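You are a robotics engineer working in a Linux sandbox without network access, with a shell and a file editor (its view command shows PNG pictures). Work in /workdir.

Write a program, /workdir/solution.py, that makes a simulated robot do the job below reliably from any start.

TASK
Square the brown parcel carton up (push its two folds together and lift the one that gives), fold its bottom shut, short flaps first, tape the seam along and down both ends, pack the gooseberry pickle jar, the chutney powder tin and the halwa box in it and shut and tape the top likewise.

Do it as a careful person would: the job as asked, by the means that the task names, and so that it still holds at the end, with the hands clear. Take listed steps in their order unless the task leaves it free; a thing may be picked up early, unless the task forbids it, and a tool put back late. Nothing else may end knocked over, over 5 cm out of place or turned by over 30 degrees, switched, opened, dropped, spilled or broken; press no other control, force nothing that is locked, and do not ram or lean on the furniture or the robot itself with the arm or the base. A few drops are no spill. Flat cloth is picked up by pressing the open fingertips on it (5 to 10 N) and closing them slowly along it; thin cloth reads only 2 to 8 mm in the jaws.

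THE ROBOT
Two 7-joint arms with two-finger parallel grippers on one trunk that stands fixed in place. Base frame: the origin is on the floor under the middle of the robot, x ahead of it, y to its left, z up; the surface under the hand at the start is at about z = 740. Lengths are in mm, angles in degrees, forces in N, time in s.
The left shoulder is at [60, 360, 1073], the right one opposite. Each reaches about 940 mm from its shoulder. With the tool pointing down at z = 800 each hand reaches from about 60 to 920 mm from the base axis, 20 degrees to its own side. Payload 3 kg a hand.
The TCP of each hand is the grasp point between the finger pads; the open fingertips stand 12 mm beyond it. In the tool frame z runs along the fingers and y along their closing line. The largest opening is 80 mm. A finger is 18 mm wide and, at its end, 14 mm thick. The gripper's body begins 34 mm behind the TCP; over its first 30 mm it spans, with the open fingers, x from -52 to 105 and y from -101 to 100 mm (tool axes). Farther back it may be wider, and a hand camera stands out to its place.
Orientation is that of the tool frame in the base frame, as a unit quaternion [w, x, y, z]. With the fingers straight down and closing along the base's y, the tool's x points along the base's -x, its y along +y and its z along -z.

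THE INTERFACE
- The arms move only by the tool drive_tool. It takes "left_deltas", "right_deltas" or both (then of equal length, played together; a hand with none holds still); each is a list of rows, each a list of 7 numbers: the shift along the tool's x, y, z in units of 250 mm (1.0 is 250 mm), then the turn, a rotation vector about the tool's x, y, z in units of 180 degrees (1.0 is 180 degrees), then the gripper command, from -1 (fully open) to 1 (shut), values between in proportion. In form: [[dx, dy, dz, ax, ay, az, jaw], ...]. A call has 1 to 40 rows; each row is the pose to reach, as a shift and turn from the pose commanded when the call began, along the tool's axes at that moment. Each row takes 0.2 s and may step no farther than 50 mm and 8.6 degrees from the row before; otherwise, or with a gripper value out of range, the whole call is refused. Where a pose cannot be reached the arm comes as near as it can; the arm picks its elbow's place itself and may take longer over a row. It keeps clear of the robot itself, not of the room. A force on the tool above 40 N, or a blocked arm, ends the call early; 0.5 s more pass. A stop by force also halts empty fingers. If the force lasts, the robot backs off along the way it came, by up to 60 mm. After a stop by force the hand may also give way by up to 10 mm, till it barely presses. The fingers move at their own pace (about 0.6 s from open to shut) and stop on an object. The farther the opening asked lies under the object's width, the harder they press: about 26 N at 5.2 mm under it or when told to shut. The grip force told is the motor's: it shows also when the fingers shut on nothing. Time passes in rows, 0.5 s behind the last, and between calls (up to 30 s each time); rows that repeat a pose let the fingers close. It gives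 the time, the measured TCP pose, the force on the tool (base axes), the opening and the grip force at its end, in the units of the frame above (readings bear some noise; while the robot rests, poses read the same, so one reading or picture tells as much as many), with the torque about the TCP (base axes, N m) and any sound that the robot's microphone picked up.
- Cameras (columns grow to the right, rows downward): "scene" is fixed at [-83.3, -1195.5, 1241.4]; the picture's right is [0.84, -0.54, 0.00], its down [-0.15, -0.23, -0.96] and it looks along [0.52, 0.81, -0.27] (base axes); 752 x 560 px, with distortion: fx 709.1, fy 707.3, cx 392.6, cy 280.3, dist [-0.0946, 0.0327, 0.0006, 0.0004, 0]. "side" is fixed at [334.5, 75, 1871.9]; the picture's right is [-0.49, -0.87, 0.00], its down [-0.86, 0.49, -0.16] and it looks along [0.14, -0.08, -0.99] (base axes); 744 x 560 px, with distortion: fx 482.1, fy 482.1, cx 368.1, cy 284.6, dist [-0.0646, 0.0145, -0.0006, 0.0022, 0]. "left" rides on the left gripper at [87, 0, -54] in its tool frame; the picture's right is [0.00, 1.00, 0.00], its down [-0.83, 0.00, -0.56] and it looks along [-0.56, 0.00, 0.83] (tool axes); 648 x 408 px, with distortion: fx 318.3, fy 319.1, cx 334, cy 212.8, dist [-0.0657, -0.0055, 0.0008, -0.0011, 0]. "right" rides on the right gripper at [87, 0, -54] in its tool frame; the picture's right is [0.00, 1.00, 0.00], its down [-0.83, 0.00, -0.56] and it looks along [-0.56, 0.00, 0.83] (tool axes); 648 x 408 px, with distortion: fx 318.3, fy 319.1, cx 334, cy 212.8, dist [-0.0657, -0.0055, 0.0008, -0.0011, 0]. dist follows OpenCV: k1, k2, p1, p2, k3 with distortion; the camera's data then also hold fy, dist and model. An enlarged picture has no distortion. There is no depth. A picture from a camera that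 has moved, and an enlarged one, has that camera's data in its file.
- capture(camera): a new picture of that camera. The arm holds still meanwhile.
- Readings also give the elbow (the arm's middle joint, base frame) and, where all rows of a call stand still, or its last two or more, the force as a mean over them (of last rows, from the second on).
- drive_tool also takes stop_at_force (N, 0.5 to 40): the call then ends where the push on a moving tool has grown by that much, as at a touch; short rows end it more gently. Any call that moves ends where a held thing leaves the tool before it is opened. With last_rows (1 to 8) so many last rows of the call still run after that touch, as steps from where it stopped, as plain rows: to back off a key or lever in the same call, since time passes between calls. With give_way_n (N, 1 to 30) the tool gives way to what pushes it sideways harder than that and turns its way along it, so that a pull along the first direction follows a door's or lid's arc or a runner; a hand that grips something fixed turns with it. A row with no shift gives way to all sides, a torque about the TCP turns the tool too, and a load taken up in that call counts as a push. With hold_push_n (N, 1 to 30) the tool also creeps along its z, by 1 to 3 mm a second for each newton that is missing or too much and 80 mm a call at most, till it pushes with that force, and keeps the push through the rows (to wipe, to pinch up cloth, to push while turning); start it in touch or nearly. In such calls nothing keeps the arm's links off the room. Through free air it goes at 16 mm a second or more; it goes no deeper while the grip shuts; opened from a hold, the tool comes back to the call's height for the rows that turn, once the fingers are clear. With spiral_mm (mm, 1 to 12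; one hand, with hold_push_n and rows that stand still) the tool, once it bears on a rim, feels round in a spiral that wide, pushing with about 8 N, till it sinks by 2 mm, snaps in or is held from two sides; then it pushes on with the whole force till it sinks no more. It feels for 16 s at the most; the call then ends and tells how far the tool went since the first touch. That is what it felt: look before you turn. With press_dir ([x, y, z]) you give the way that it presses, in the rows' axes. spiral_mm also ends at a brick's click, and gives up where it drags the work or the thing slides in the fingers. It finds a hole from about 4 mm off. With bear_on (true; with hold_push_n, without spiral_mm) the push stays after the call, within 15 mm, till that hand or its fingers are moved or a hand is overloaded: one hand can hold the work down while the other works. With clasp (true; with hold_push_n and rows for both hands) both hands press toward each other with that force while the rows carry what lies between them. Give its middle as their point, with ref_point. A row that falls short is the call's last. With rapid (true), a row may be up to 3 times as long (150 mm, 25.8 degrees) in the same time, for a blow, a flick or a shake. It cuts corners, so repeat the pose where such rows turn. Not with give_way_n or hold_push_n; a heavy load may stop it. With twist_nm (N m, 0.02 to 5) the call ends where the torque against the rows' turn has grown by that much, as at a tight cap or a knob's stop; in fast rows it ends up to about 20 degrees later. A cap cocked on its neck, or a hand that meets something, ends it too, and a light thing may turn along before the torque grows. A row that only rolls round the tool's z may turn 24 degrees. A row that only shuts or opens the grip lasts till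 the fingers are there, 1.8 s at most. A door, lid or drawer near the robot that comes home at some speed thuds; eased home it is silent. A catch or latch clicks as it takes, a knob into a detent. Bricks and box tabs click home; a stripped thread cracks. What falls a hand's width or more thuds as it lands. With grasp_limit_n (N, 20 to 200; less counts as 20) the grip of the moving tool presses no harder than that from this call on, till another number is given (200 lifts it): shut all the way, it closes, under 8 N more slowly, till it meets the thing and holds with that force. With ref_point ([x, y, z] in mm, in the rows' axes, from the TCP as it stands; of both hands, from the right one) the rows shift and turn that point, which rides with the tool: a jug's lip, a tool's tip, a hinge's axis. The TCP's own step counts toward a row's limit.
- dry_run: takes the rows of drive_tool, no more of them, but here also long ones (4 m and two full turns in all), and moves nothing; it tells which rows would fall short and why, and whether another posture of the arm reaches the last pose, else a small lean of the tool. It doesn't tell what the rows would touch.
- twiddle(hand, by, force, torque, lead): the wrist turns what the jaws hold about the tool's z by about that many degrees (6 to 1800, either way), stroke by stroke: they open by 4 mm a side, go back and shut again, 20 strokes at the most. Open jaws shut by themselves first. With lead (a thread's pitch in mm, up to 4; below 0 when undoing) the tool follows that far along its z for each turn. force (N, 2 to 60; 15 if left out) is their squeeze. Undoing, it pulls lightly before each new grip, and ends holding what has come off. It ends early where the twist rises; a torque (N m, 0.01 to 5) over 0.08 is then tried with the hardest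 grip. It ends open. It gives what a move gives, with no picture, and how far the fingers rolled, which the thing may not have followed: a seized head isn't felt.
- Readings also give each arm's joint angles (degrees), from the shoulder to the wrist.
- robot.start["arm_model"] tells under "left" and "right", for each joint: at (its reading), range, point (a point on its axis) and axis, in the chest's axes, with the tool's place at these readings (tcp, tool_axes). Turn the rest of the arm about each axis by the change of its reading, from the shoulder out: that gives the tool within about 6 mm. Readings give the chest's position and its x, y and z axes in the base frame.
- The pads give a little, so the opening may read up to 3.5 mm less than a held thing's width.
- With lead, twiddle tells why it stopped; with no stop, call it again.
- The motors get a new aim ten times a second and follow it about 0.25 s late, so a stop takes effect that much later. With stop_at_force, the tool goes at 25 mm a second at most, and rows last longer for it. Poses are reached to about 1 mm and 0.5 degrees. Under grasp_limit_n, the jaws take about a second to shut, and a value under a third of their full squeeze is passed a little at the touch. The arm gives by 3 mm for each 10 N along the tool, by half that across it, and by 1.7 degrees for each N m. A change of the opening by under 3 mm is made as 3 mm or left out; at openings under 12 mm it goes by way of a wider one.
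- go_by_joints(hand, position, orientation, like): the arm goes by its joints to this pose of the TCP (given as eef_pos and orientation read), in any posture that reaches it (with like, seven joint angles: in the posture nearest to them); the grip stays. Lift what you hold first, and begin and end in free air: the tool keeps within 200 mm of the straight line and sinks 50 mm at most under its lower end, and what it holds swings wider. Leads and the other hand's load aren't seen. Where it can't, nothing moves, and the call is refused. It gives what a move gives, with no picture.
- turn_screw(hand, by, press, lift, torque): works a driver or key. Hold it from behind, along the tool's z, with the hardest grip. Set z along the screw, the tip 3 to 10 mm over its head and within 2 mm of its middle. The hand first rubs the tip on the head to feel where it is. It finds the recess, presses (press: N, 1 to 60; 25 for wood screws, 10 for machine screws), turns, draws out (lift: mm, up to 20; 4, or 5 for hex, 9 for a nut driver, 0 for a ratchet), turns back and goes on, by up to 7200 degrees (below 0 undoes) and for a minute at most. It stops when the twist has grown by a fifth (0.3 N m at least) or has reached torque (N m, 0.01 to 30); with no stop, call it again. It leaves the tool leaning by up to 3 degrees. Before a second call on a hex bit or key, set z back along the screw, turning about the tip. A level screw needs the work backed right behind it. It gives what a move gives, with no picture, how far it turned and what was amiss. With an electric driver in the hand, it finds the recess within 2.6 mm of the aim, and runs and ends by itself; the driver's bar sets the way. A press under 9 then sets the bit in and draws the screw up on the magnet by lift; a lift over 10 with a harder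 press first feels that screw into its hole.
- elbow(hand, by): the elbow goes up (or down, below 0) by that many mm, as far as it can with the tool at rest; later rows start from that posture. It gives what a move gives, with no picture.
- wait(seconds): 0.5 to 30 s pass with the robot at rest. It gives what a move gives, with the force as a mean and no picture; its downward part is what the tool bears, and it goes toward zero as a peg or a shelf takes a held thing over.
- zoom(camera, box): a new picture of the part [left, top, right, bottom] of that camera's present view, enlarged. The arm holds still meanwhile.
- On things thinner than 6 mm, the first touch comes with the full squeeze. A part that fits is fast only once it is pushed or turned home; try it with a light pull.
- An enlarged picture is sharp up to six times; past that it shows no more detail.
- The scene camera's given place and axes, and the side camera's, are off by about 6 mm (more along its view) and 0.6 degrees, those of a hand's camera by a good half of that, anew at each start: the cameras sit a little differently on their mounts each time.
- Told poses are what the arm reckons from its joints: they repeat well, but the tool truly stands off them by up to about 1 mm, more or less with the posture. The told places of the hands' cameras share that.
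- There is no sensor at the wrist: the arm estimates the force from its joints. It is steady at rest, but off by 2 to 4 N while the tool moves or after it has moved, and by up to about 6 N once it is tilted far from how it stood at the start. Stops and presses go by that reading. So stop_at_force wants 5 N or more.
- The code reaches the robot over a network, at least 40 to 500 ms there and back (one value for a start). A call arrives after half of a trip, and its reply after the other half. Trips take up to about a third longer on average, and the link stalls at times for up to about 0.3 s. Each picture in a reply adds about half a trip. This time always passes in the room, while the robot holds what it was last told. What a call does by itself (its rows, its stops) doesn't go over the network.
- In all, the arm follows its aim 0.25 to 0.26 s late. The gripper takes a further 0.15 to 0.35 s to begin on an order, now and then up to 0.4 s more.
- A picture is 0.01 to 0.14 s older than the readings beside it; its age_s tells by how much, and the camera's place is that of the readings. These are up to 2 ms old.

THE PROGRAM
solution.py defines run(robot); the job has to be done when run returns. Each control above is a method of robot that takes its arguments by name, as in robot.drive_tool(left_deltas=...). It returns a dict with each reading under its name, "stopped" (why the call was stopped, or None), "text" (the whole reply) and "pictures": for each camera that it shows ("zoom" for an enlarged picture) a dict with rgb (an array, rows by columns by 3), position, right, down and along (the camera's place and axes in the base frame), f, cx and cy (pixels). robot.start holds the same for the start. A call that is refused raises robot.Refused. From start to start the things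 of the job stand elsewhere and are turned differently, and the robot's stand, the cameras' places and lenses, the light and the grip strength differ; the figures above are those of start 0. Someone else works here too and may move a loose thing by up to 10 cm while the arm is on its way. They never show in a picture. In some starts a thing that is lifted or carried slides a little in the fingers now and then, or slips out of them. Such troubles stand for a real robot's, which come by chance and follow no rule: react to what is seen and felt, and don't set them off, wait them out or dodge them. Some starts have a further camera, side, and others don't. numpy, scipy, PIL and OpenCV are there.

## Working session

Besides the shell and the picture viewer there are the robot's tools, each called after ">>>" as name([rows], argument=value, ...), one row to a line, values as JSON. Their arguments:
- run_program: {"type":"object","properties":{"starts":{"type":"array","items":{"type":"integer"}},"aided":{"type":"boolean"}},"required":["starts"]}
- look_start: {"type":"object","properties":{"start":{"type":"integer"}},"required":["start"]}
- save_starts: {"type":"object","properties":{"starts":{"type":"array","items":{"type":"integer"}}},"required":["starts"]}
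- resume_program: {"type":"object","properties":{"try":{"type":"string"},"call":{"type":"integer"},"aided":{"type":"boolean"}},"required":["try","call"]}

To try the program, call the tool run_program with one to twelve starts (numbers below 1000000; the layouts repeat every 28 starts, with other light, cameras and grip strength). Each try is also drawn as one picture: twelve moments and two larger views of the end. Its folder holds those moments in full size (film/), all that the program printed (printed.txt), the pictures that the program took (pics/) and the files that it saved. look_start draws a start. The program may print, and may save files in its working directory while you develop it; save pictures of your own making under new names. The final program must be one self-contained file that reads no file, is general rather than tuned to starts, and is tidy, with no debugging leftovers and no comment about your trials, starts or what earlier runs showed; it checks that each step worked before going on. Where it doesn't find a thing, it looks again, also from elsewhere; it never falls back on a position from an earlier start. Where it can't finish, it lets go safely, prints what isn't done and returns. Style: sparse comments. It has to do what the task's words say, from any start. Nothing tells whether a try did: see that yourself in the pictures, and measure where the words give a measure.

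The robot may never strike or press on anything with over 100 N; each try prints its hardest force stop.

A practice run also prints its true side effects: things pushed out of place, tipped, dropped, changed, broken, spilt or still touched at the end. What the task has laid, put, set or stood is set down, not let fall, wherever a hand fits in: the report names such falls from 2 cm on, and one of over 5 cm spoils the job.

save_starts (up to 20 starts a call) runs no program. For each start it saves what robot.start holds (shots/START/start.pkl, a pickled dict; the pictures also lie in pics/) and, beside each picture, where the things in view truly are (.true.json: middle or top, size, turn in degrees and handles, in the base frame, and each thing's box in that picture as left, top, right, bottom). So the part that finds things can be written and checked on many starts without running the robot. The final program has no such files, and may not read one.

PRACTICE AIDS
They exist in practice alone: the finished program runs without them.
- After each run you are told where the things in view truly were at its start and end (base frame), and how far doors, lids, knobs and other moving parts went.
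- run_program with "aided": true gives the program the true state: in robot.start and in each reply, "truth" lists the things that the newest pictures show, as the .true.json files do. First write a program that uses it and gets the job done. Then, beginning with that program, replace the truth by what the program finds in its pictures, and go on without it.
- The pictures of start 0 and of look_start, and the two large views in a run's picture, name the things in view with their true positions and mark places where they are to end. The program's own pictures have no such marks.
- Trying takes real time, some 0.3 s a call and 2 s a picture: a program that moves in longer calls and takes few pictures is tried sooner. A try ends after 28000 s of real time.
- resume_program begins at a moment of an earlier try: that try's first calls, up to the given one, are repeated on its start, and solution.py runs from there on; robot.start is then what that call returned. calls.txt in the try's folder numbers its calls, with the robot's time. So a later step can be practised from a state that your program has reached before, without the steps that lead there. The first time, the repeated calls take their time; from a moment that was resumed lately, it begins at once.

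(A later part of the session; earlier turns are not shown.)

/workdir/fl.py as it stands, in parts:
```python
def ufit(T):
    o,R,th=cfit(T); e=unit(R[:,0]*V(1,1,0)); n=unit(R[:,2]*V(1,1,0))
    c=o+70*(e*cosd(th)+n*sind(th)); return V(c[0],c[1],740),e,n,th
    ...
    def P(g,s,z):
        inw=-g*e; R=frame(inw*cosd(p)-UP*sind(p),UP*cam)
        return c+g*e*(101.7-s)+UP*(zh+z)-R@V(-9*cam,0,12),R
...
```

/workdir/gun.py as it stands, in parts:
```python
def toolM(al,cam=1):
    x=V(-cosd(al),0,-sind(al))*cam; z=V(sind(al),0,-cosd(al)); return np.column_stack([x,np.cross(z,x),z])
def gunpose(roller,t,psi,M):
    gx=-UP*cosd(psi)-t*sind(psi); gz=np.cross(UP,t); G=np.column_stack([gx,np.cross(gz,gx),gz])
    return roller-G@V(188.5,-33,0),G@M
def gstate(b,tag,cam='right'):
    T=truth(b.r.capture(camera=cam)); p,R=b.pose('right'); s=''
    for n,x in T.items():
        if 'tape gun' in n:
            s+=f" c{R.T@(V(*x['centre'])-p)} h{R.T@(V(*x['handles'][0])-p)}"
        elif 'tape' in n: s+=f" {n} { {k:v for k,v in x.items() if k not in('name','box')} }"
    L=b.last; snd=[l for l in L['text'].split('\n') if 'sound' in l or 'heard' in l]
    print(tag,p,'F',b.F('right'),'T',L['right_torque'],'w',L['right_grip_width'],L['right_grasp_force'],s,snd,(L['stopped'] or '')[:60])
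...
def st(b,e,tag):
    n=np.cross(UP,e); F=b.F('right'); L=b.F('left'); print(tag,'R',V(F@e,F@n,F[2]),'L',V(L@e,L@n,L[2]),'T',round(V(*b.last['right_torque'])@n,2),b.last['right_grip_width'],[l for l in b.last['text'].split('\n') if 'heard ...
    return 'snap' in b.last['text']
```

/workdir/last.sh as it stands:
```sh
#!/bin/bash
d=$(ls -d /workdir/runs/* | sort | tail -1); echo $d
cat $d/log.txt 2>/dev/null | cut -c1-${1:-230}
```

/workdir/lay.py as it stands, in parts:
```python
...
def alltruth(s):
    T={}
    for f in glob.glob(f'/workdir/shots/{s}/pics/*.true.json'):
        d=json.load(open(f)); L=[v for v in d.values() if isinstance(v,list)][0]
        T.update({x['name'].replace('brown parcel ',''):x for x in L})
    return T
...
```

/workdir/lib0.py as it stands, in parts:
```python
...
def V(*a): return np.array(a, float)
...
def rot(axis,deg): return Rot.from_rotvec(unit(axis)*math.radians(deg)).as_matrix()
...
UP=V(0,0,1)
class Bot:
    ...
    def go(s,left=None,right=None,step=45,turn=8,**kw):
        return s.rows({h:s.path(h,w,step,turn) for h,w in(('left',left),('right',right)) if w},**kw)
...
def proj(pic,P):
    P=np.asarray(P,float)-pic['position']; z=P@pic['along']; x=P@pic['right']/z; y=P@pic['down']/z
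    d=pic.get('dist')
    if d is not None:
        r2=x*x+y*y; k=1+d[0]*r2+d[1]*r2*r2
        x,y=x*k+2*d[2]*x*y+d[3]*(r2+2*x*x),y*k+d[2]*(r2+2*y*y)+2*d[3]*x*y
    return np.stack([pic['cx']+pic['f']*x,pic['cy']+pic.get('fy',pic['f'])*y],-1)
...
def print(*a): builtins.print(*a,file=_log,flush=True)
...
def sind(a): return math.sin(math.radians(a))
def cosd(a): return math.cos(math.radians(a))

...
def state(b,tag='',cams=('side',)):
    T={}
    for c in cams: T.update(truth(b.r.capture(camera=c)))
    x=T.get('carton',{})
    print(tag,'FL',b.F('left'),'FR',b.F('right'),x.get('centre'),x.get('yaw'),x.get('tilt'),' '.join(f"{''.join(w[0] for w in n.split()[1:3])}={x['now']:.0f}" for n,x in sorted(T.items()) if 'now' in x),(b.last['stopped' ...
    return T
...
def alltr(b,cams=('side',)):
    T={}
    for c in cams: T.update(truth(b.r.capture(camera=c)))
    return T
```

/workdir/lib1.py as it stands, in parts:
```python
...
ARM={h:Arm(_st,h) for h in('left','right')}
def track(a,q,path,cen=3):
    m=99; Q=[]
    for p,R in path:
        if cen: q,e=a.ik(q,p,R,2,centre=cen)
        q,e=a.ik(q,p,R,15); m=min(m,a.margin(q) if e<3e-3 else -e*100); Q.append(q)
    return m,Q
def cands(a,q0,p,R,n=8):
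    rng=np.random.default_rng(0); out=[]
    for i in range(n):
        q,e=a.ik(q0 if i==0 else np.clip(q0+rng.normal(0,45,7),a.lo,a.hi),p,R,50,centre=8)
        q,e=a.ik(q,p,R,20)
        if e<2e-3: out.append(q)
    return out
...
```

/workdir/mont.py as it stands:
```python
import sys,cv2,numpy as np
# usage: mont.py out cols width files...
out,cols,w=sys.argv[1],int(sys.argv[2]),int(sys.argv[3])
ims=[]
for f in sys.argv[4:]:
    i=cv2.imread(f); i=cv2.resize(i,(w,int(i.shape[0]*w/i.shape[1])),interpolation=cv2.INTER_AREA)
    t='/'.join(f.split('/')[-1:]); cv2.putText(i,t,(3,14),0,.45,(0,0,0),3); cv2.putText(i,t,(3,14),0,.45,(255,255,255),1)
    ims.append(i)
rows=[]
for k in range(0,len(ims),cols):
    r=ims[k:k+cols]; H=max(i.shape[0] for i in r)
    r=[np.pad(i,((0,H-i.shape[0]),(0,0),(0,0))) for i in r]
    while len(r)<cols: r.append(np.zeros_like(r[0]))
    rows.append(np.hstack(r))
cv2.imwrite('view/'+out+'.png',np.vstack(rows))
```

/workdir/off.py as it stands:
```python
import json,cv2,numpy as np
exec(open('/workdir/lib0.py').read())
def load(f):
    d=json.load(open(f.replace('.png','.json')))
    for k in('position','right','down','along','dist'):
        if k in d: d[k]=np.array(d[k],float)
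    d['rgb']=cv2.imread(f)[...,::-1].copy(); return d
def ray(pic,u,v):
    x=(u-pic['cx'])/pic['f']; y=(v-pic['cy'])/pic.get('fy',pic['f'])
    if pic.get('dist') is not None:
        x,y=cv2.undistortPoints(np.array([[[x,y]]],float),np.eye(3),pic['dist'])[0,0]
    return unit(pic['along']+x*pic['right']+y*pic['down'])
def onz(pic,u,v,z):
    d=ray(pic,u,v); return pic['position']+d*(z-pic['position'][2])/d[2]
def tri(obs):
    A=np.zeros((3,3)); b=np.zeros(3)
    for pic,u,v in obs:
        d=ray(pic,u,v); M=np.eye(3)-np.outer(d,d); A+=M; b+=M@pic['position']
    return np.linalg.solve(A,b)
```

View /workdir/view/a.png

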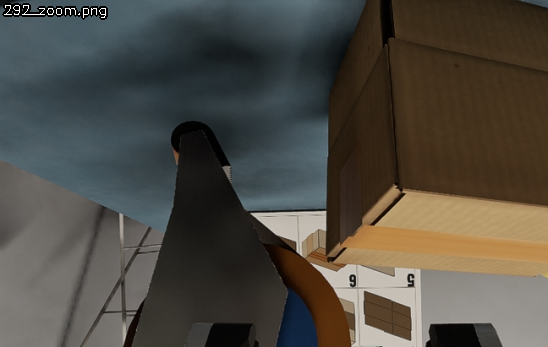

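```bash
cd /workdir && cat > kt6.py <<'EOF'
import sys
exec(open('lib0.py').read()); exec(open('kin.py').read()); exec(open('lib1.py').read()); exec(open('gun.py').read()); print=builtins.print
a=ARM['right']
def sweep(c,A,H,cam):
    e=V(cosd(A),sind(A),0); M=toolM(17 if cam==1 else 32,cam)
    W=[(-116,-38,-62),(-116,-20,-68),(-116,0,-70),(-110,10,-50),(-100,12,-30),(-80,12,-10),(-40,12,5),(0,12,10),(40,12,10),(80,12,20),(100,12,40),(110,10,60),(116,0,80),(116,-10,92),(116,-38,85)]
    return [gunpose(c+e*s+UP*(H+z),e,ps,M) for s,z,ps in W]
def best(P,n=6):
    k=len(P)//2; res=[]
    for q in cands(a,V(0,0,0,110,0,70,-30),*P[k],n):
        m1,Q1=track(a,q,P[k:]); m2,Q2=track(a,q,P[:k][::-1]); Q=np.array(Q2[::-1]+Q1)
        if abs(np.diff(Q,axis=0)).max()>60: continue
        res.append((min(m1,m2),Q))
    return max(res,key=lambda r:r[0]) if res else (-99,None)
if __name__=='__main__':
  cam=int(sys.argv[1])
  for x in(400,500,600):
    for y in(-300,-150,0):
        print(cam,x,y,' '.join(f"{A}:{best(sweep(V(x,y,740),A,108,cam))[0]:.0f}" for A in range(60,301,20)),flush=True)
EOF
(python kt6.py 1 > /tmp/s1.txt &) ; time python kt6.py -1 > /tmp/s2.txt; sleep 5; cat /tmp/s1.txt /tmp/s2.txt
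```

```text
1 400 -300 60:-99 80:-52 100:-99 120:-99 140:-99 160:-99 180:-47 200:1 220:0 240:8 260:25 280:38 300:24
1 400 -150 60:-99 80:-99 100:-12 120:-11 140:-7 160:-61 180:-99 200:-99 220:-31 240:-27 260:-23 280:-10 300:27
1 400 0 60:-99 80:-99 100:-98 120:-59 140:-4 160:-41 180:-111 200:-99 220:-47 240:-54 260:-55 280:-48 300:-36
1 500 -300 60:-60 80:-17 100:0 120:-25 140:-99 160:-99 180:-39 200:-39 220:-40 240:-33 260:-21 280:-12 300:-30
1 500 -150 60:-99 80:-93 100:-32 120:-5 140:-40 160:-120 180:-99 200:-42 220:-51 240:-53 260:-45 280:-33 300:-28
1 500 0 60:-45 80:-20 100:-86 120:-41 140:-31 160:-70 180:-44 200:-59 220:-70 240:-76 260:-75 280:-67 300:-99
1 600 -300 60:-61 80:-104 100:-1 120:-50 140:-55 160:-49 180:-60 200:-65 220:-69 240:-63 260:-51 280:-99 300:-61
1 600 -150 60:-20 80:-73 100:-62 120:-25 140:-66 160:-45 180:-57 200:-72 220:-80 240:-79 260:-72 280:-99 300:-99
1 600 0 60:-99 80:-33 100:-68 120:-17 140:-49 160:-47 180:-66 200:-84 220:-99 240:-101 260:-99 280:-99 300:-99
-1 400 -300 60:-99 80:-99 100:-52 120:-99 140:-99 160:-99 180:-99 200:-9 220:-12 240:-10 260:-25 280:-25 300:-117
-1 400 -150 60:-99 80:-99 100:-3 120:-51 140:-14 160:-1 180:-99 200:-99 220:-30 240:-99 260:-99 280:-17 300:-61
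-1 400 0 60:-99 80:-99 100:-47 120:0 140:-34 160:0 180:-26 200:-99 220:-99 240:-99 260:-189 280:-56 300:-41
-1 500 -300 60:-65 80:-50 100:-38 120:0 140:-5 160:-99 180:-99 200:-43 220:-51 240:-41 260:-25 280:-63 300:-116
-1 500 -150 60:-99 80:-43 100:-0 120:-31 140:-3 160:-23 180:-99 200:-99 220:-125 240:-161 260:-54 280:-37 300:-102
-1 500 0 60:-94 80:-156 100:-3 120:-1 140:-15 160:-36 180:-99 200:-123 220:-88 240:-84 260:-99 280:-74 300:-53
-1 600 -300 60:-139 80:-0 100:-2 120:-16 140:-46 160:-99 180:-99 200:-75 220:-73 240:-99 260:-53 280:-80 300:-119
-1 600 -150 60:-99 80:-17 100:-1 120:-21 140:-28 160:-99 180:-58 200:-87 220:-85 240:-88 260:-79 280:-58 300:-99
-1 600 0 60:-99 80:-152 100:-9 120:-3 140:-1 160:-58 180:-99 200:-95 220:-99 240:-111 260:-99 280:-99 300:-99
real	0m14.152s
user	0m13.887s
sys	0m0.052s
```

```bash
cd /workdir && cat > exp3.py <<'EOF'
def run(robot):
    b=Bot(robot); c,e,n,th=ufit(alltr(b)); print(c,e,n,th)
    M=toolM(18); G=lambda s,z,ps,y=0:gunpose(c+e*s+n*y+UP*(174+z),e,ps,M)
    b.go(left=[(b.cmd['left'][0]-UP*4,)],right=[G(-122,-42,4)],step=10); st(b,e,'free')
    for s in(-118,-115,-113,-111,-109,-106,-103,-99,-95):
        b.go(right=[G(s,-42,4)]); st(b,e,s)
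    gstate(b,'pried')
    b.go(right=[G(-128,-25,4)],step=10); st(b,e,'free'); gstate(b,'free')
    b.go(right=[G(-100,-25,4)],step=30); st(b,e,'quick')
    b.go(right=[G(-140,-10,4)],step=10); st(b,e,'free'); gstate(b,'free')
    b.go(right=[G(-95,-10,4)],step=48); st(b,e,'quicker'); gstate(b,'quicker')
    b.go(right=[G(-140,-10,4)],step=10); st(b,e,'free'); gstate(b,'free'); state(b)
EOF
cat lib0.py kin.py lib1.py cl.py fl.py gun.py exp3.py > solution.py
```

```text
(no output)
```

>>> resume_program(try="035_start21", call=164, aided=true)

```text
start 21: the program ran to its end; ended at 236 s after 22 calls; force stops 1, the hardest at 40 N; side effects: parcel back bottom is still touched; parcel front bottom is still touched; parcel gun is still touched; picture: runs/044_start21/film.png
truly, at the start (base frame, mm): brown parcel carton middle [490.0, -10.0, 742.0], turned -90.0 degrees; gooseberry pickle jar middle [606.0, 249.0, 782.0], turned 59.0 degrees; brown parcel carton inside top [445.0, -10.0, 813.0], turned -90.0 degrees; chutney powder tin middle [529.0, 295.0, 783.0], turned 59.0 degrees; halwa box middle [452.0, 341.0, 778.0], turned 59.0 degrees; brown parcel carton back wall middle [490.0, -150.0, 751.0], turned to 178.0 degrees (shut 90.0, open 0.0); brown parcel carton left wall middle [490.0, 20.0, 748.0], turned to 2.0 degrees (shut 90.0, open 0.0); brown parcel carton back bottom flap middle [404.0, -150.0, 751.0], turned to 0.0 degrees (shut 90.0, open 0.0); brown parcel carton right wall middle [490.0, -180.0, 744.0], turned to 2.0 degrees (shut 90.0, open 0.0); brown parcel carton front bottom flap middle [404.0, -10.0, 742.0], turned to 0.0 degrees (shut 90.0, open 0.0); brown parcel carton back top flap middle [576.0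, -150.0, 751.0], turned to 0.0 degrees (shut 90.0, open 0.0); brown parcel carton left bottom flap middle [408.0, 20.0, 748.0], turned to 0.0 degrees (shut 90.0, open 0.0); brown parcel carton front top flap middle [576.0, -10.0, 742.0], turned to 0.0 degrees (shut 90.0, open 0.0); brown parcel carton right bottom flap middle [408.0, -180.0, 744.0], turned to -0.0 degrees (shut 90.0, open 0.0); brown parcel carton left top flap middle [572.0, 20.0, 748.0], turned to 0.0 degrees (shut 90.0, open 0.0); food board middle [529.0, 295.0, 744.0], turned 59.0 degrees
truly, at the end (base frame, mm): brown parcel carton middle [401.0, -41.0, 861.0], turned -125.0 degrees; gooseberry pickle jar middle [606.0, 249.0, 782.0], turned 59.0 degrees; brown parcel carton inside top [460.0, -82.0, 906.0], turned -125.0 degrees; chutney powder tin middle [529.0, 295.0, 783.0], turned 59.0 degrees; halwa box middle [452.0, 341.0, 778.0], turned 59.0 degrees; brown parcel carton right bottom flap middle [422.0, -138.0, 908.0], turned to 90.0 degrees (shut 90.0, open 0.0); brown parcel carton back bottom flap middle [488.0, -105.0, 912.0], turned to 89.9 degrees (shut 90.0, open 0.0); brown parcel carton right wall middle [402.0, -167.0, 861.0], turned to 88.6 degrees (shut 90.0, open 0.0); blue tape gun middle [562.0, 64.0, 1045.0], turned 43.0 degrees; brown parcel carton front bottom flap middle [431.0, -61.0, 912.0], turned to 90.3 degrees (shut 90.0, open 0.0); brown parcel carton back wall middle [518.0, -126.0, 861.0], turned to 91.4 degrees (shut 90.0, open 0.0); brown parcel carton left bottom flap middle [496.0, -28.0, 908.0], turned to 90.0 degrees (shut 90.0, open 0.0); brown parcel carton right top flap middle [401.0, -167.0, 779.0], turned to 0.0 degrees (shut 90.0, open 0.0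); brown parcel carton back top flap middle [517.0, -125.0, 775.0], turned to 1.4 degrees (shut 90.0, open 0.0); brown parcel carton left wall middle [517.0, 0.0, 861.0], turned to 88.6 degrees (shut 90.0, open 0.0); brown parcel carton front top flap middle [403.0, -42.0, 775.0], turned to 2.5 degrees (shut 90.0, open 0.0)
truly, parts that move: brown parcel carton back wall turns from 90 (shut) to 0 (open) degrees: 178 at the start, 45 to 178 on the way, 91.4 at the end; brown parcel carton left wall turns from 90 (shut) to 0 (open) degrees: 2 at the start, 2 to 135 on the way, 88.6 at the end; brown parcel carton back bottom flap turns from 90 (shut) to 0 (open) degrees: 0 at the start, -11.7 to 90.9 on the way, 89.9 at the end; brown parcel carton right wall turns from 90 (shut) to 0 (open) degrees: 2 at the start, 2 to 135 on the way, 88.6 at the end; brown parcel carton front bottom flap turns from 90 (shut) to 0 (open) degrees: 0 at the start, -6.1 to 90.3 on the way, 90.3 at the end; brown parcel carton back top flap turns from 90 (shut) to 0 (open) degrees: 0 at the start, -9.5 to 6.2 on the way, 1.4 at the end; brown parcel carton left bottom flap turns from 90 (shut) to 0 (open) degrees: 0 at the start, 0 to 101.4 on the way, 90 at the end; brown parcel carton front top flap turns from 90 (shut) to 0 (open) degrees: 0 at the start, -2 to 4.5 on the way, 2.5 at the end
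```

```bash
cd /workdir && ./last.sh 200 | grep -v "^left_\|^right_"
```

```text
/workdir/runs/044_start21
[459.  -82.9 740. ] [-0.6 -0.8  0. ] [ 0.8 -0.6 -0. ] 88.6
free R [-2.5 -1.1 -6. ] L [-0.5  0.  14.6] T 0.07 22.0 [] None
-118 R [-1.8 -0.9 -4.8] L [ 0.2  0.5 14.6] T -0.06 22.0 [] None
-115 R [-3.  -0.5 -5.6] L [-0.   0.2 14.6] T 0.21 22.0 [] None
-113 R [-4.7 -0.1 -6.5] L [ 0.1  0.4 14.8] T 0.72 22.0 [] None
-111 R [-5.  -0.3 -6.8] L [ 0.2 -0.2 14.9] T 0.88 22.0 [] None
-109 R [-5.1 -0.7 -6. ] L [ 0.7  1.  14.6] T 0.77 22.0 [] None
-106 R [-5.7  0.7 -5.7] L [ 0.1  0.3 14.8] T 0.96 22.4 [] None
-103 R [-4.3  0.3 -6.1] L [-0.2 -0.1 15.2] T 0.77 22.8 [] None
-99 R [-4.4 -0.3 -5.9] L [ 0.2  0.5 15. ] T 0.82 23.2 [] None
-95 R [-5.3 -0.6 -4.4] L [ 0.2  0.2 14.9] T 0.75 23.6 ['heard: rip'] None
pried [ 524.4   11.3 1061.9] F [ 2.5  4.7 -4.4] T [0.72, -0.28, 0.57] w 23.6 19.6  c[-42.8  21.5  13.8] h[ 44.6  -4.2 -13.7] ['heard: rip'] 
free R [ 0.5  0.3 -6.8] L [ 0.   0.1 14.7] T 0.34 22.0 [] None
free [ 543.1   37.2 1079.1] F [ 0.  -0.6 -6.8] T [0.42, 0.01, 0.28] w 22.0 19.5  c[-46.   17.4  14.9] h[ 42.9   0.  -13.6] [] 
quick R [-4.8 -1.  -3.5] L [-0.4 -0.3 15. ] T 0.88 23.2 [] None
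free R [ 0.2  0.8 -5.4] L [ 0.2  0.5 15.4] T 0.13 22.0 [] None
free [ 549.8   46.8 1094.5] F [ 0.6 -0.6 -5.4] T [0.35, 0.28, 0.49] w 22.0 20.0  c[-47.4  17.6  15.4] h[ 41.4  -0.3 -13.8] [] 
quicker R [-6.7  0.9 -3.6] L [-1.2 -0.4 14.6] T 0.67 23.6 ['heard: rip'] None
quicker [ 524.6   11.9 1095. ] F [ 4.6  5.  -3.6] T [0.71, -0.15, 0.69] w 23.6 19.9  c[-47.1  20.6  14.3] h[ 41.4  -4.1 -13.8] ['heard: rip'] 
free R [ 0.3  0.2 -4.7] L [ 0.3  0.9 14.2] T 0.05 22.0 [] None
free [ 549.8   47.3 1094.2] F [ 0.  -0.4 -4.7] T [0.06, 0.0, 0.44] w 22.0 20.1  c[-49.1  17.   15.6] h[ 40.8   0.2 -13.3] [] 
 FL [ 0.6 -0.8 14.2] FR [ 0.  -0.4 -4.7] [401.0, -41.0, 861.0] -125.0 90 bb=90 bt=1 bw=91 fb=90 ft=2 lb=90 lw=89 rb=90 rt=0 rw=89 
```

```bash
cd /workdir && cat lay.py | head -20; cat > kt7.py <<'EOF'
import sys
exec(open('kt6.py').read().split("if __name__")[0])
def sw(c,A,H,cam,W):
    e=V(cosd(A),sind(A),0); M=toolM(17 if cam==1 else 32,cam)
    return [gunpose(c+e*s+UP*(H+z),e,ps,M) for s,z,ps in W]
N=[(-116,-38,-55),(-116,0,-55),(-110,10,-40),(-100,12,-25),(-80,12,-10),(-40,12,5),(0,12,10),(80,12,10)]
F=[(20,12,10),(80,12,20),(100,12,40),(110,10,60),(116,0,80),(116,-38,82)]
cam=int(sys.argv[1])
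for nm,W in(('N',N),('F',F)):
  for x in(450,600):
    for y in(-450,-300,-150,0):
        r=[(A,best(sw(V(x,y,740),A,108,cam,W),10)[0]) for A in range(0,360,20)]
        print(nm,cam,x,y,' '.join(f"{A}:{m:.0f}" for A,m in r if m>3),flush=True)
EOF
(python kt7.py 1 > /tmp/s1.txt &) ; time python kt7.py -1 > /tmp/s2.txt; sleep 5; cat /tmp/s1.txt /tmp/s2.txt
```

```text
exec(open('/workdir/off.py').read())
import pickle,glob
def alltruth(s):
    T={}
    for f in glob.glob(f'/workdir/shots/{s}/pics/*.true.json'):
        d=json.load(open(f)); L=[v for v in d.values() if isinstance(v,list)][0]
        T.update({x['name'].replace('brown parcel ',''):x for x in L})
    return T
def ortho(pic,z,x0=150,x1=1150,y0=-850,y1=600,res=3):
    X,Y=np.meshgrid(np.arange(x1,x0,-res),np.arange(y1,y0,-res),indexing='ij')
    uv=proj(pic,np.stack([X,Y,np.full(X.shape,z)],-1)).astype(np.float32)
    return cv2.remap(pic['rgb'],uv[...,0],uv[...,1],cv2.INTER_LINEAR)
if __name__=='__main__':
    ims=[]
    for s in range(28):
        st=pickle.load(open(f'shots/{s}/start.pkl','rb')); T=alltruth(s)
        pic=min((st['pictures'][c] for c in('scene','side')),key=lambda p:p['along'][2])
        im=ortho(pic,742,res=3.7)[...,::-1].copy()
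        def px(p): return (int((600-p[1])/3.7),int((1150-p[0])/3.7))
        def box(c,yaw,a0,a1,b0,b1,col):
N 1 450 -450 100:4 160:13 240:26 260:44 280:51 300:49 320:27 340:4
N 1 450 -300 0:6 180:13 200:6 260:27 280:44 300:51 320:50 340:28
N 1 450 -150 0:34 20:8 120:6 140:9 160:7 180:8 300:32 320:45 340:56
N 1 450 0 0:48 20:38 40:11 160:20 180:8 340:34
N 1 600 -450 80:8 100:7 120:10 300:32 320:49 340:22
N 1 600 -300 0:16 120:17 140:9 320:41 340:43
N 1 600 -150 0:42 20:14 140:15
N 1 600 0 40:16 60:7 140:8
F 1 450 -450 0:24 20:20 40:10 60:7 180:11 200:36 220:55 240:45 260:27
F 1 450 -300 20:24 40:20 60:10 80:5 200:9 220:33 240:53 260:47 280:30
F 1 450 -150 60:27 80:17 100:14 220:14 240:39 260:55 280:40
F 1 450 0 100:31 120:21 220:5 240:31 260:57 280:42
F 1 600 -450 40:29 60:34 80:9 180:22 200:50 220:46
F 1 600 -300 60:34 80:28 100:6 200:28 220:55 240:44
F 1 600 -150 80:35 100:19 200:13 220:40 240:53 260:30
F 1 600 0 100:31 120:5 180:9 200:11 220:31 240:53
N -1 450 -450 100:12 240:25 260:16 280:9 300:26 320:11
N -1 450 -300 80:3 100:5 120:11 180:11 260:26 280:37 300:35 320:29 340:14
N -1 450 -150 0:4 100:9 120:17 140:18 160:11 180:8 300:26 320:32 340:22
N -1 450 0 100:9 120:25 140:30 160:30 180:21 340:13
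N -1 600 -450 100:9 120:28 280:9
N -1 600 -300 80:21 120:26 140:25 300:9
N -1 600 -150 80:15 100:20 140:36
N -1 600 0 100:17 120:28 140:20
F -1 450 -450 20:18 40:12 60:10 80:9 200:14 220:9
F -1 450 -300 40:16 60:12 80:9 100:9 220:14 240:9 260:5 280:4
F -1 450 -150 80:16 100:11 240:15 260:9
F -1 450 0 100:16 120:11 240:15 260:12 280:4
F -1 600 -450 60:17 100:7 180:7 200:14 220:9
F -1 600 -300 60:13 80:15 200:12 220:14 240:7
F -1 600 -150 80:13 100:11 220:15 240:11 260:4
F -1 600 0 120:11 220:13 240:9
real	0m29.702s
user	0m29.328s
sys	0m0.056s
```

```bash
cd /workdir && ls runs/034_start21/pics/*right.png runs/012_start21/pics/*.png runs/01[01]_start21/pics/*right*.png runs/00[1-4]*/pics/*zoom.png | head -40; python - <<'EOF'
exec(open('lay.py').read().split("if __name__")[0]); print=builtins.print
T=alltruth(21); print(T['blue tape gun'])
print(sorted(set(k for s in range(28) for k in alltruth(s))))
EOF
```

```text
runs/003_start0/pics/002_zoom.png
runs/003_start0/pics/004_zoom.png
runs/003_start0/pics/005_zoom.png
runs/003_start0/pics/006_zoom.png
runs/003_start0/pics/007_zoom.png
runs/003_start0/pics/010_zoom.png
runs/003_start0/pics/011_zoom.png
runs/003_start0/pics/012_zoom.png
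runs/003_start0/pics/013_zoom.png
runs/003_start0/pics/015_zoom.png
runs/004_start0/pics/002_zoom.png
runs/004_start0/pics/005_zoom.png
runs/004_start0/pics/007_zoom.png
runs/004_start0/pics/010_zoom.png
runs/004_start0/pics/013_zoom.png
runs/004_start0/pics/020_zoom.png
runs/010_start21/pics/000_right.png
runs/011_start21/pics/000_right.png
runs/012_start21/pics/000_left.png
runs/012_start21/pics/000_right.png
runs/012_start21/pics/000_scene.png
runs/012_start21/pics/000_side.png
runs/012_start21/pics/002_right.png
runs/012_start21/pics/008_right.png
runs/012_start21/pics/009_zoom.png
runs/012_start21/pics/013_right.png
runs/012_start21/pics/014_zoom.png
runs/034_start21/pics/172_right.png
runs/034_start21/pics/177_right.pngTraceback (most recent call last):
  File "<stdin>", line 2, in <module>
KeyError: 'blue tape gun'
```

```bash
cd /workdir && python mont.py a 3 430 runs/003_start0/pics/00[24567]_zoom.png runs/004_start0/pics/00[257]_zoom.png runs/034_start21/pics/172_right.png
```

```text
(no output)
```

View /workdir/view/a.png

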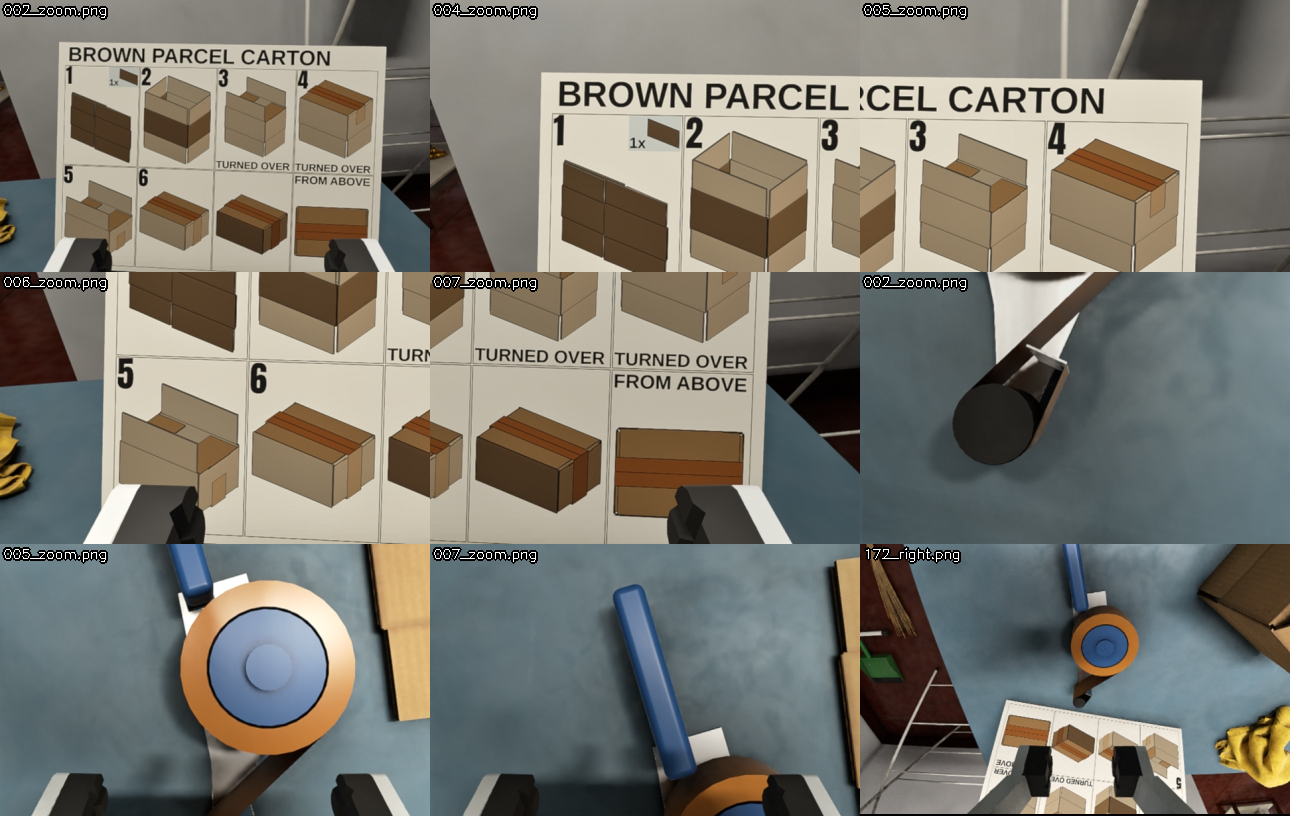

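```bash
cd /workdir && python - <<'EOF'
exec(open('off.py').read()); print=builtins.print
import glob
ims=[]
for f,z in(('runs/004_start0/pics/005_zoom.png',785),('runs/004_start0/pics/007_zoom.png',785)):
    pic=load(f); o=V(518,-354,769)
    T=[x for x in json.load(open(glob.glob('shots/0/pics/*side*.true.json')[0])).values() if isinstance(x,list)][0]
    g=[x for x in T if 'gun' in x['name']][0]; print(g, pic['position']); G=rot(UP,g['yaw']); o=V(*g['centre'])
    X,Y=np.meshgrid(np.arange(-180,100,.35),np.arange(70,-70,-.35)); P=o+np.stack([X,Y,0*X+z-769],-1)@G.T
    uv=proj(pic,P).astype('float32'); im=cv2.remap(pic['rgb'][...,::-1].copy(),uv[...,0],uv[...,1],cv2.INTER_CUBIC)
    for x in range(-180,100,20): cv2.line(im,(int((x+180)/.35),0),(int((x+180)/.35),400),(0,0,255) if x==0 else (0,255,0),1); cv2.putText(im,str(x),(int((x+180)/.35)+2,12),0,.4,(0,0,0))
    cv2.line(im,(0,200),(800,200),(0,0,255),1)
    ims.append(im)
cv2.imwrite('view/a.png',np.vstack(ims))
EOF
```

```text
{'name': 'blue tape gun', 'centre': [518.0, -354.0, 769.0], 'size': [307.0, 125.0, 58.0], 'yaw': 17.0, 'tilt': 0, 'foot_top_z': [740.0, 798.0], 'handles': [[434.0, -398.0, 769.0]], 'box': [477, 187, 515, 214]} [ 560.1 -365.   979.2]
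{'name': 'blue tape gun', 'centre': [518.0, -354.0, 769.0], 'size': [307.0, 125.0, 58.0], 'yaw': 17.0, 'tilt': 0, 'foot_top_z': [740.0, 798.0], 'handles': [[434.0, -398.0, 769.0]], 'box': [477, 187, 515, 214]} [ 440.7 -399.6  979.2]
```

View /workdir/view/a.png

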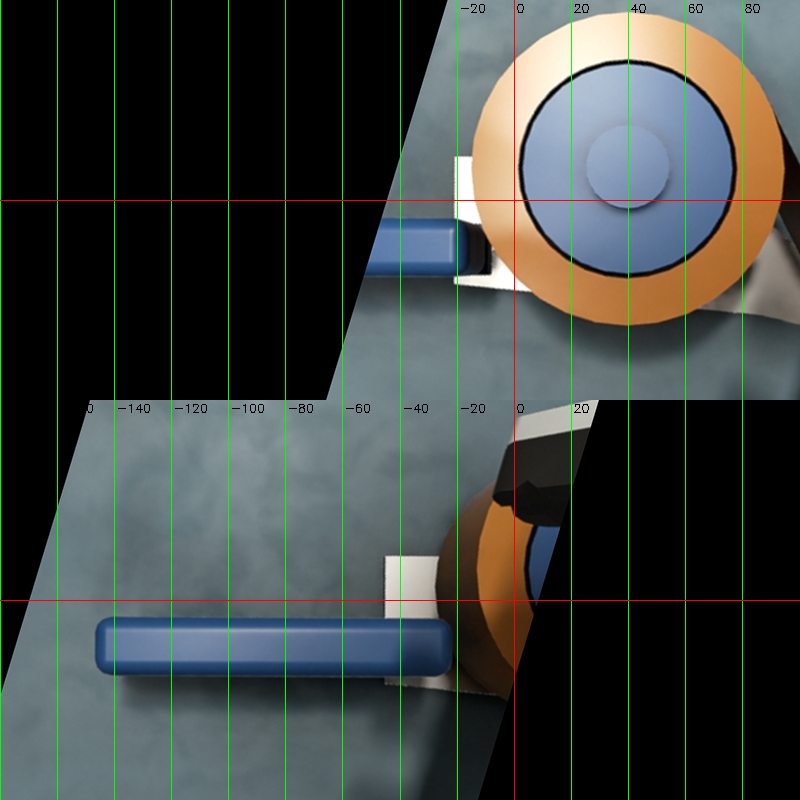

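```bash
cd /workdir && python - <<'EOF'
exec(open('lay.py').read().split("if __name__")[0]); print=builtins.print
for s in range(28):
    T=alltruth(s); f=lambda n:(f"{T[n]['centre'][0]:4.0f},{T[n]['centre'][1]:4.0f},{T[n].get('yaw',0):4.0f}" if n in T else ' '*14)
    sh=[n for n in T if 'shirt' in n]; lf=[n for n in T if 'leaflet' in n]
    print(s,'C',f('carton'),'G',f('blue tape gun'),'B',f('food board'),'L',f(lf[0]) if lf else '', 'S',f(sh[0]) if sh else '')
EOF
python mont.py a 1 1500 view/side0.png
```

```text
0 C  439,  -9, -83 G  518,-354,  17 B  560, 269,-154 L  834,-346,-101 S 
1 C                G  460,-538,  10 B  597,  96,  -1 L  758,-527, -97 S  779, -80,   0
2 C  589,-202, -67 G  597,-544,  13 B  671, 117, -39 L  S 
3 C  571,-185, -31 G  568,-503,  22 B  508, 151, -62 L  S 
4 C  631,-101, -73 G  594,-433,  13 B  540, 222, -36 L  S 
5 C  623, -68, -93 G  581,-390,   9 B  592, 234,-165 L  S 
6 C  477,-138, -96 G                B  503, 121, 139 L  S 
7 C  638, -57, -89 G  619,-463, -13 B  650, 187,  73 L  S 
8 C  590, -10, -90 G  620,-380,  10 B  629, 261, -79 L  S 
9 C  548, -78, -80 G                B  583, 177,  81 L  S 
10 C  585, -77, -38 G  617,-482,  24 B  679, 172, -98 L  S 
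11 C  547, -85, -79 G                B  677, 226,-140 L  S 
12 C  528,-242,-122 G  513,-588,   9 B  563,  47,  38 L  S 
13 C  657,-117, -63 G  655,-458,   7 B  598, 165, -59 L  S 
14 C  540,-210, -90 G  570,-580,  10 B  513,  90, -85 L  S 
15 C  590, -60, -90 G                B  523, 241,   3 L  S 
16 C  525,-205, -80 G  567,-530,  35 B  621, 155,-119 L  S 
17 C  557,-128, -88 G                B  633, 107,  75 L  S 
18 C  540,-110, -90 G                B  626, 192,-125 L  S 
19 C  697, -32,-101 G  720,-380,  10 B  793, 288,  13 L  S 
20 C  648,-151, -61 G  666,-485,  27 B  658, 204,  76 L  S 
21 C  490, -10, -90 G                B  529, 295,  59 L  S 
22 C  504,-125, -77 G  550,-429,  11 B  556, 157,-168 L  S 
23 C  540,-160, -90 G  570,-530,  10 B  502, 144,-157 L  S 
24 C  688,-136,-103 G                B  599, 177, 158 L  S 
25 C  638,-186, -87 G  641,-523,   6 B  740, 141, 106 L  S 
26 C  690,-160, -90 G                B  721,  41, -80 L  S 
27 C  491,   3, -88 G  554,-439,   9 B  607, 246, 104 L  855,-381, -96 S 
```

```bash
cd /workdir && ls runs | tail -3 && cat runs/043_start21/calls.txt | tail -3 && python - <<'EOF'
import pickle
st=pickle.load(open('shots/21/start.pkl','rb'))
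print([k for k in st]); print({k:v for k,v in st['pictures']['left'].items() if k!='rgb'}); print(st['arm_model']['right'])
EOF
```

```text
042_start21
043_start21
044_start21
244 284.5 s capture
245 284.6 s capture
246 284.8 s zoom
['stopped', 'text', 't', 'left_eef_pos', 'left_orientation', 'left_ft_force', 'left_torque', 'left_grip_width', 'left_grasp_force', 'left_joint angles', 'left_elbow', 'right_eef_pos', 'right_orientation', 'right_ft_force', 'right_torque', 'right_grip_width', 'right_grasp_force', 'right_joint angles', 'right_elbow', 'chest position', 'chest axes', 'pictures', 'arm_model']
{'position': array([ 391.5,  356.8, 1076.3]), 'right': array([-2.0e-04,  1.0e+00, -1.1e-03]), 'down': array([8.265e-01, 8.000e-04, 5.630e-01]), 'along': array([ 0.563 , -0.0009, -0.8265]), 'f': 318.3, 'cx': 334.0, 'cy': 212.8, 'fy': 319.1, 'dist': array([-0.0657, -0.0055,  0.0008, -0.0011,  0.    ]), 'model': 'radial', 'age_s': 0.02}
{'at': [29.6, -2.35, 4.45, 131.98, 0.25, 50.36, 33.85], 'range': [[-164.0, 164.0], [-99.0, 99.0], [-164.0, 164.0], [6.0, 174.0], [-164.0, 164.0], [-33.0, 179.0], [-209.0, 119.0]], 'point': [[60.0, -360.0, 0.0], [60.0, -360.0, 0.0], [48.7, -366.4, 315.7], [117.0, -320.2, 319.1], [406.0, -125.7, 137.7], [406.0, -125.7, 137.7], [479.0, -76.6, 30.7]], 'axis': [[0.0, 0.0, 1.0], [-0.494, 0.8695, 0.0], [-0.0356, -0.0202, 0.9992], [-0.5599, 0.8285, -0.0032], [0.6392, 0.4295, -0.6379], [-0.5576, 0.8301, 0.0002], [-0.0001, 0.0002, -1.0]], 'slides': [False, False, False, False, False, False, False], 'tcp': [479.0, -76.5, -69.3], 'tool_axes': [[-1.0, -0.0007, 0.0001], [-0.0007, 1.0, 0.0002], [-0.0001, 0.0002, -1.0]]}
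```

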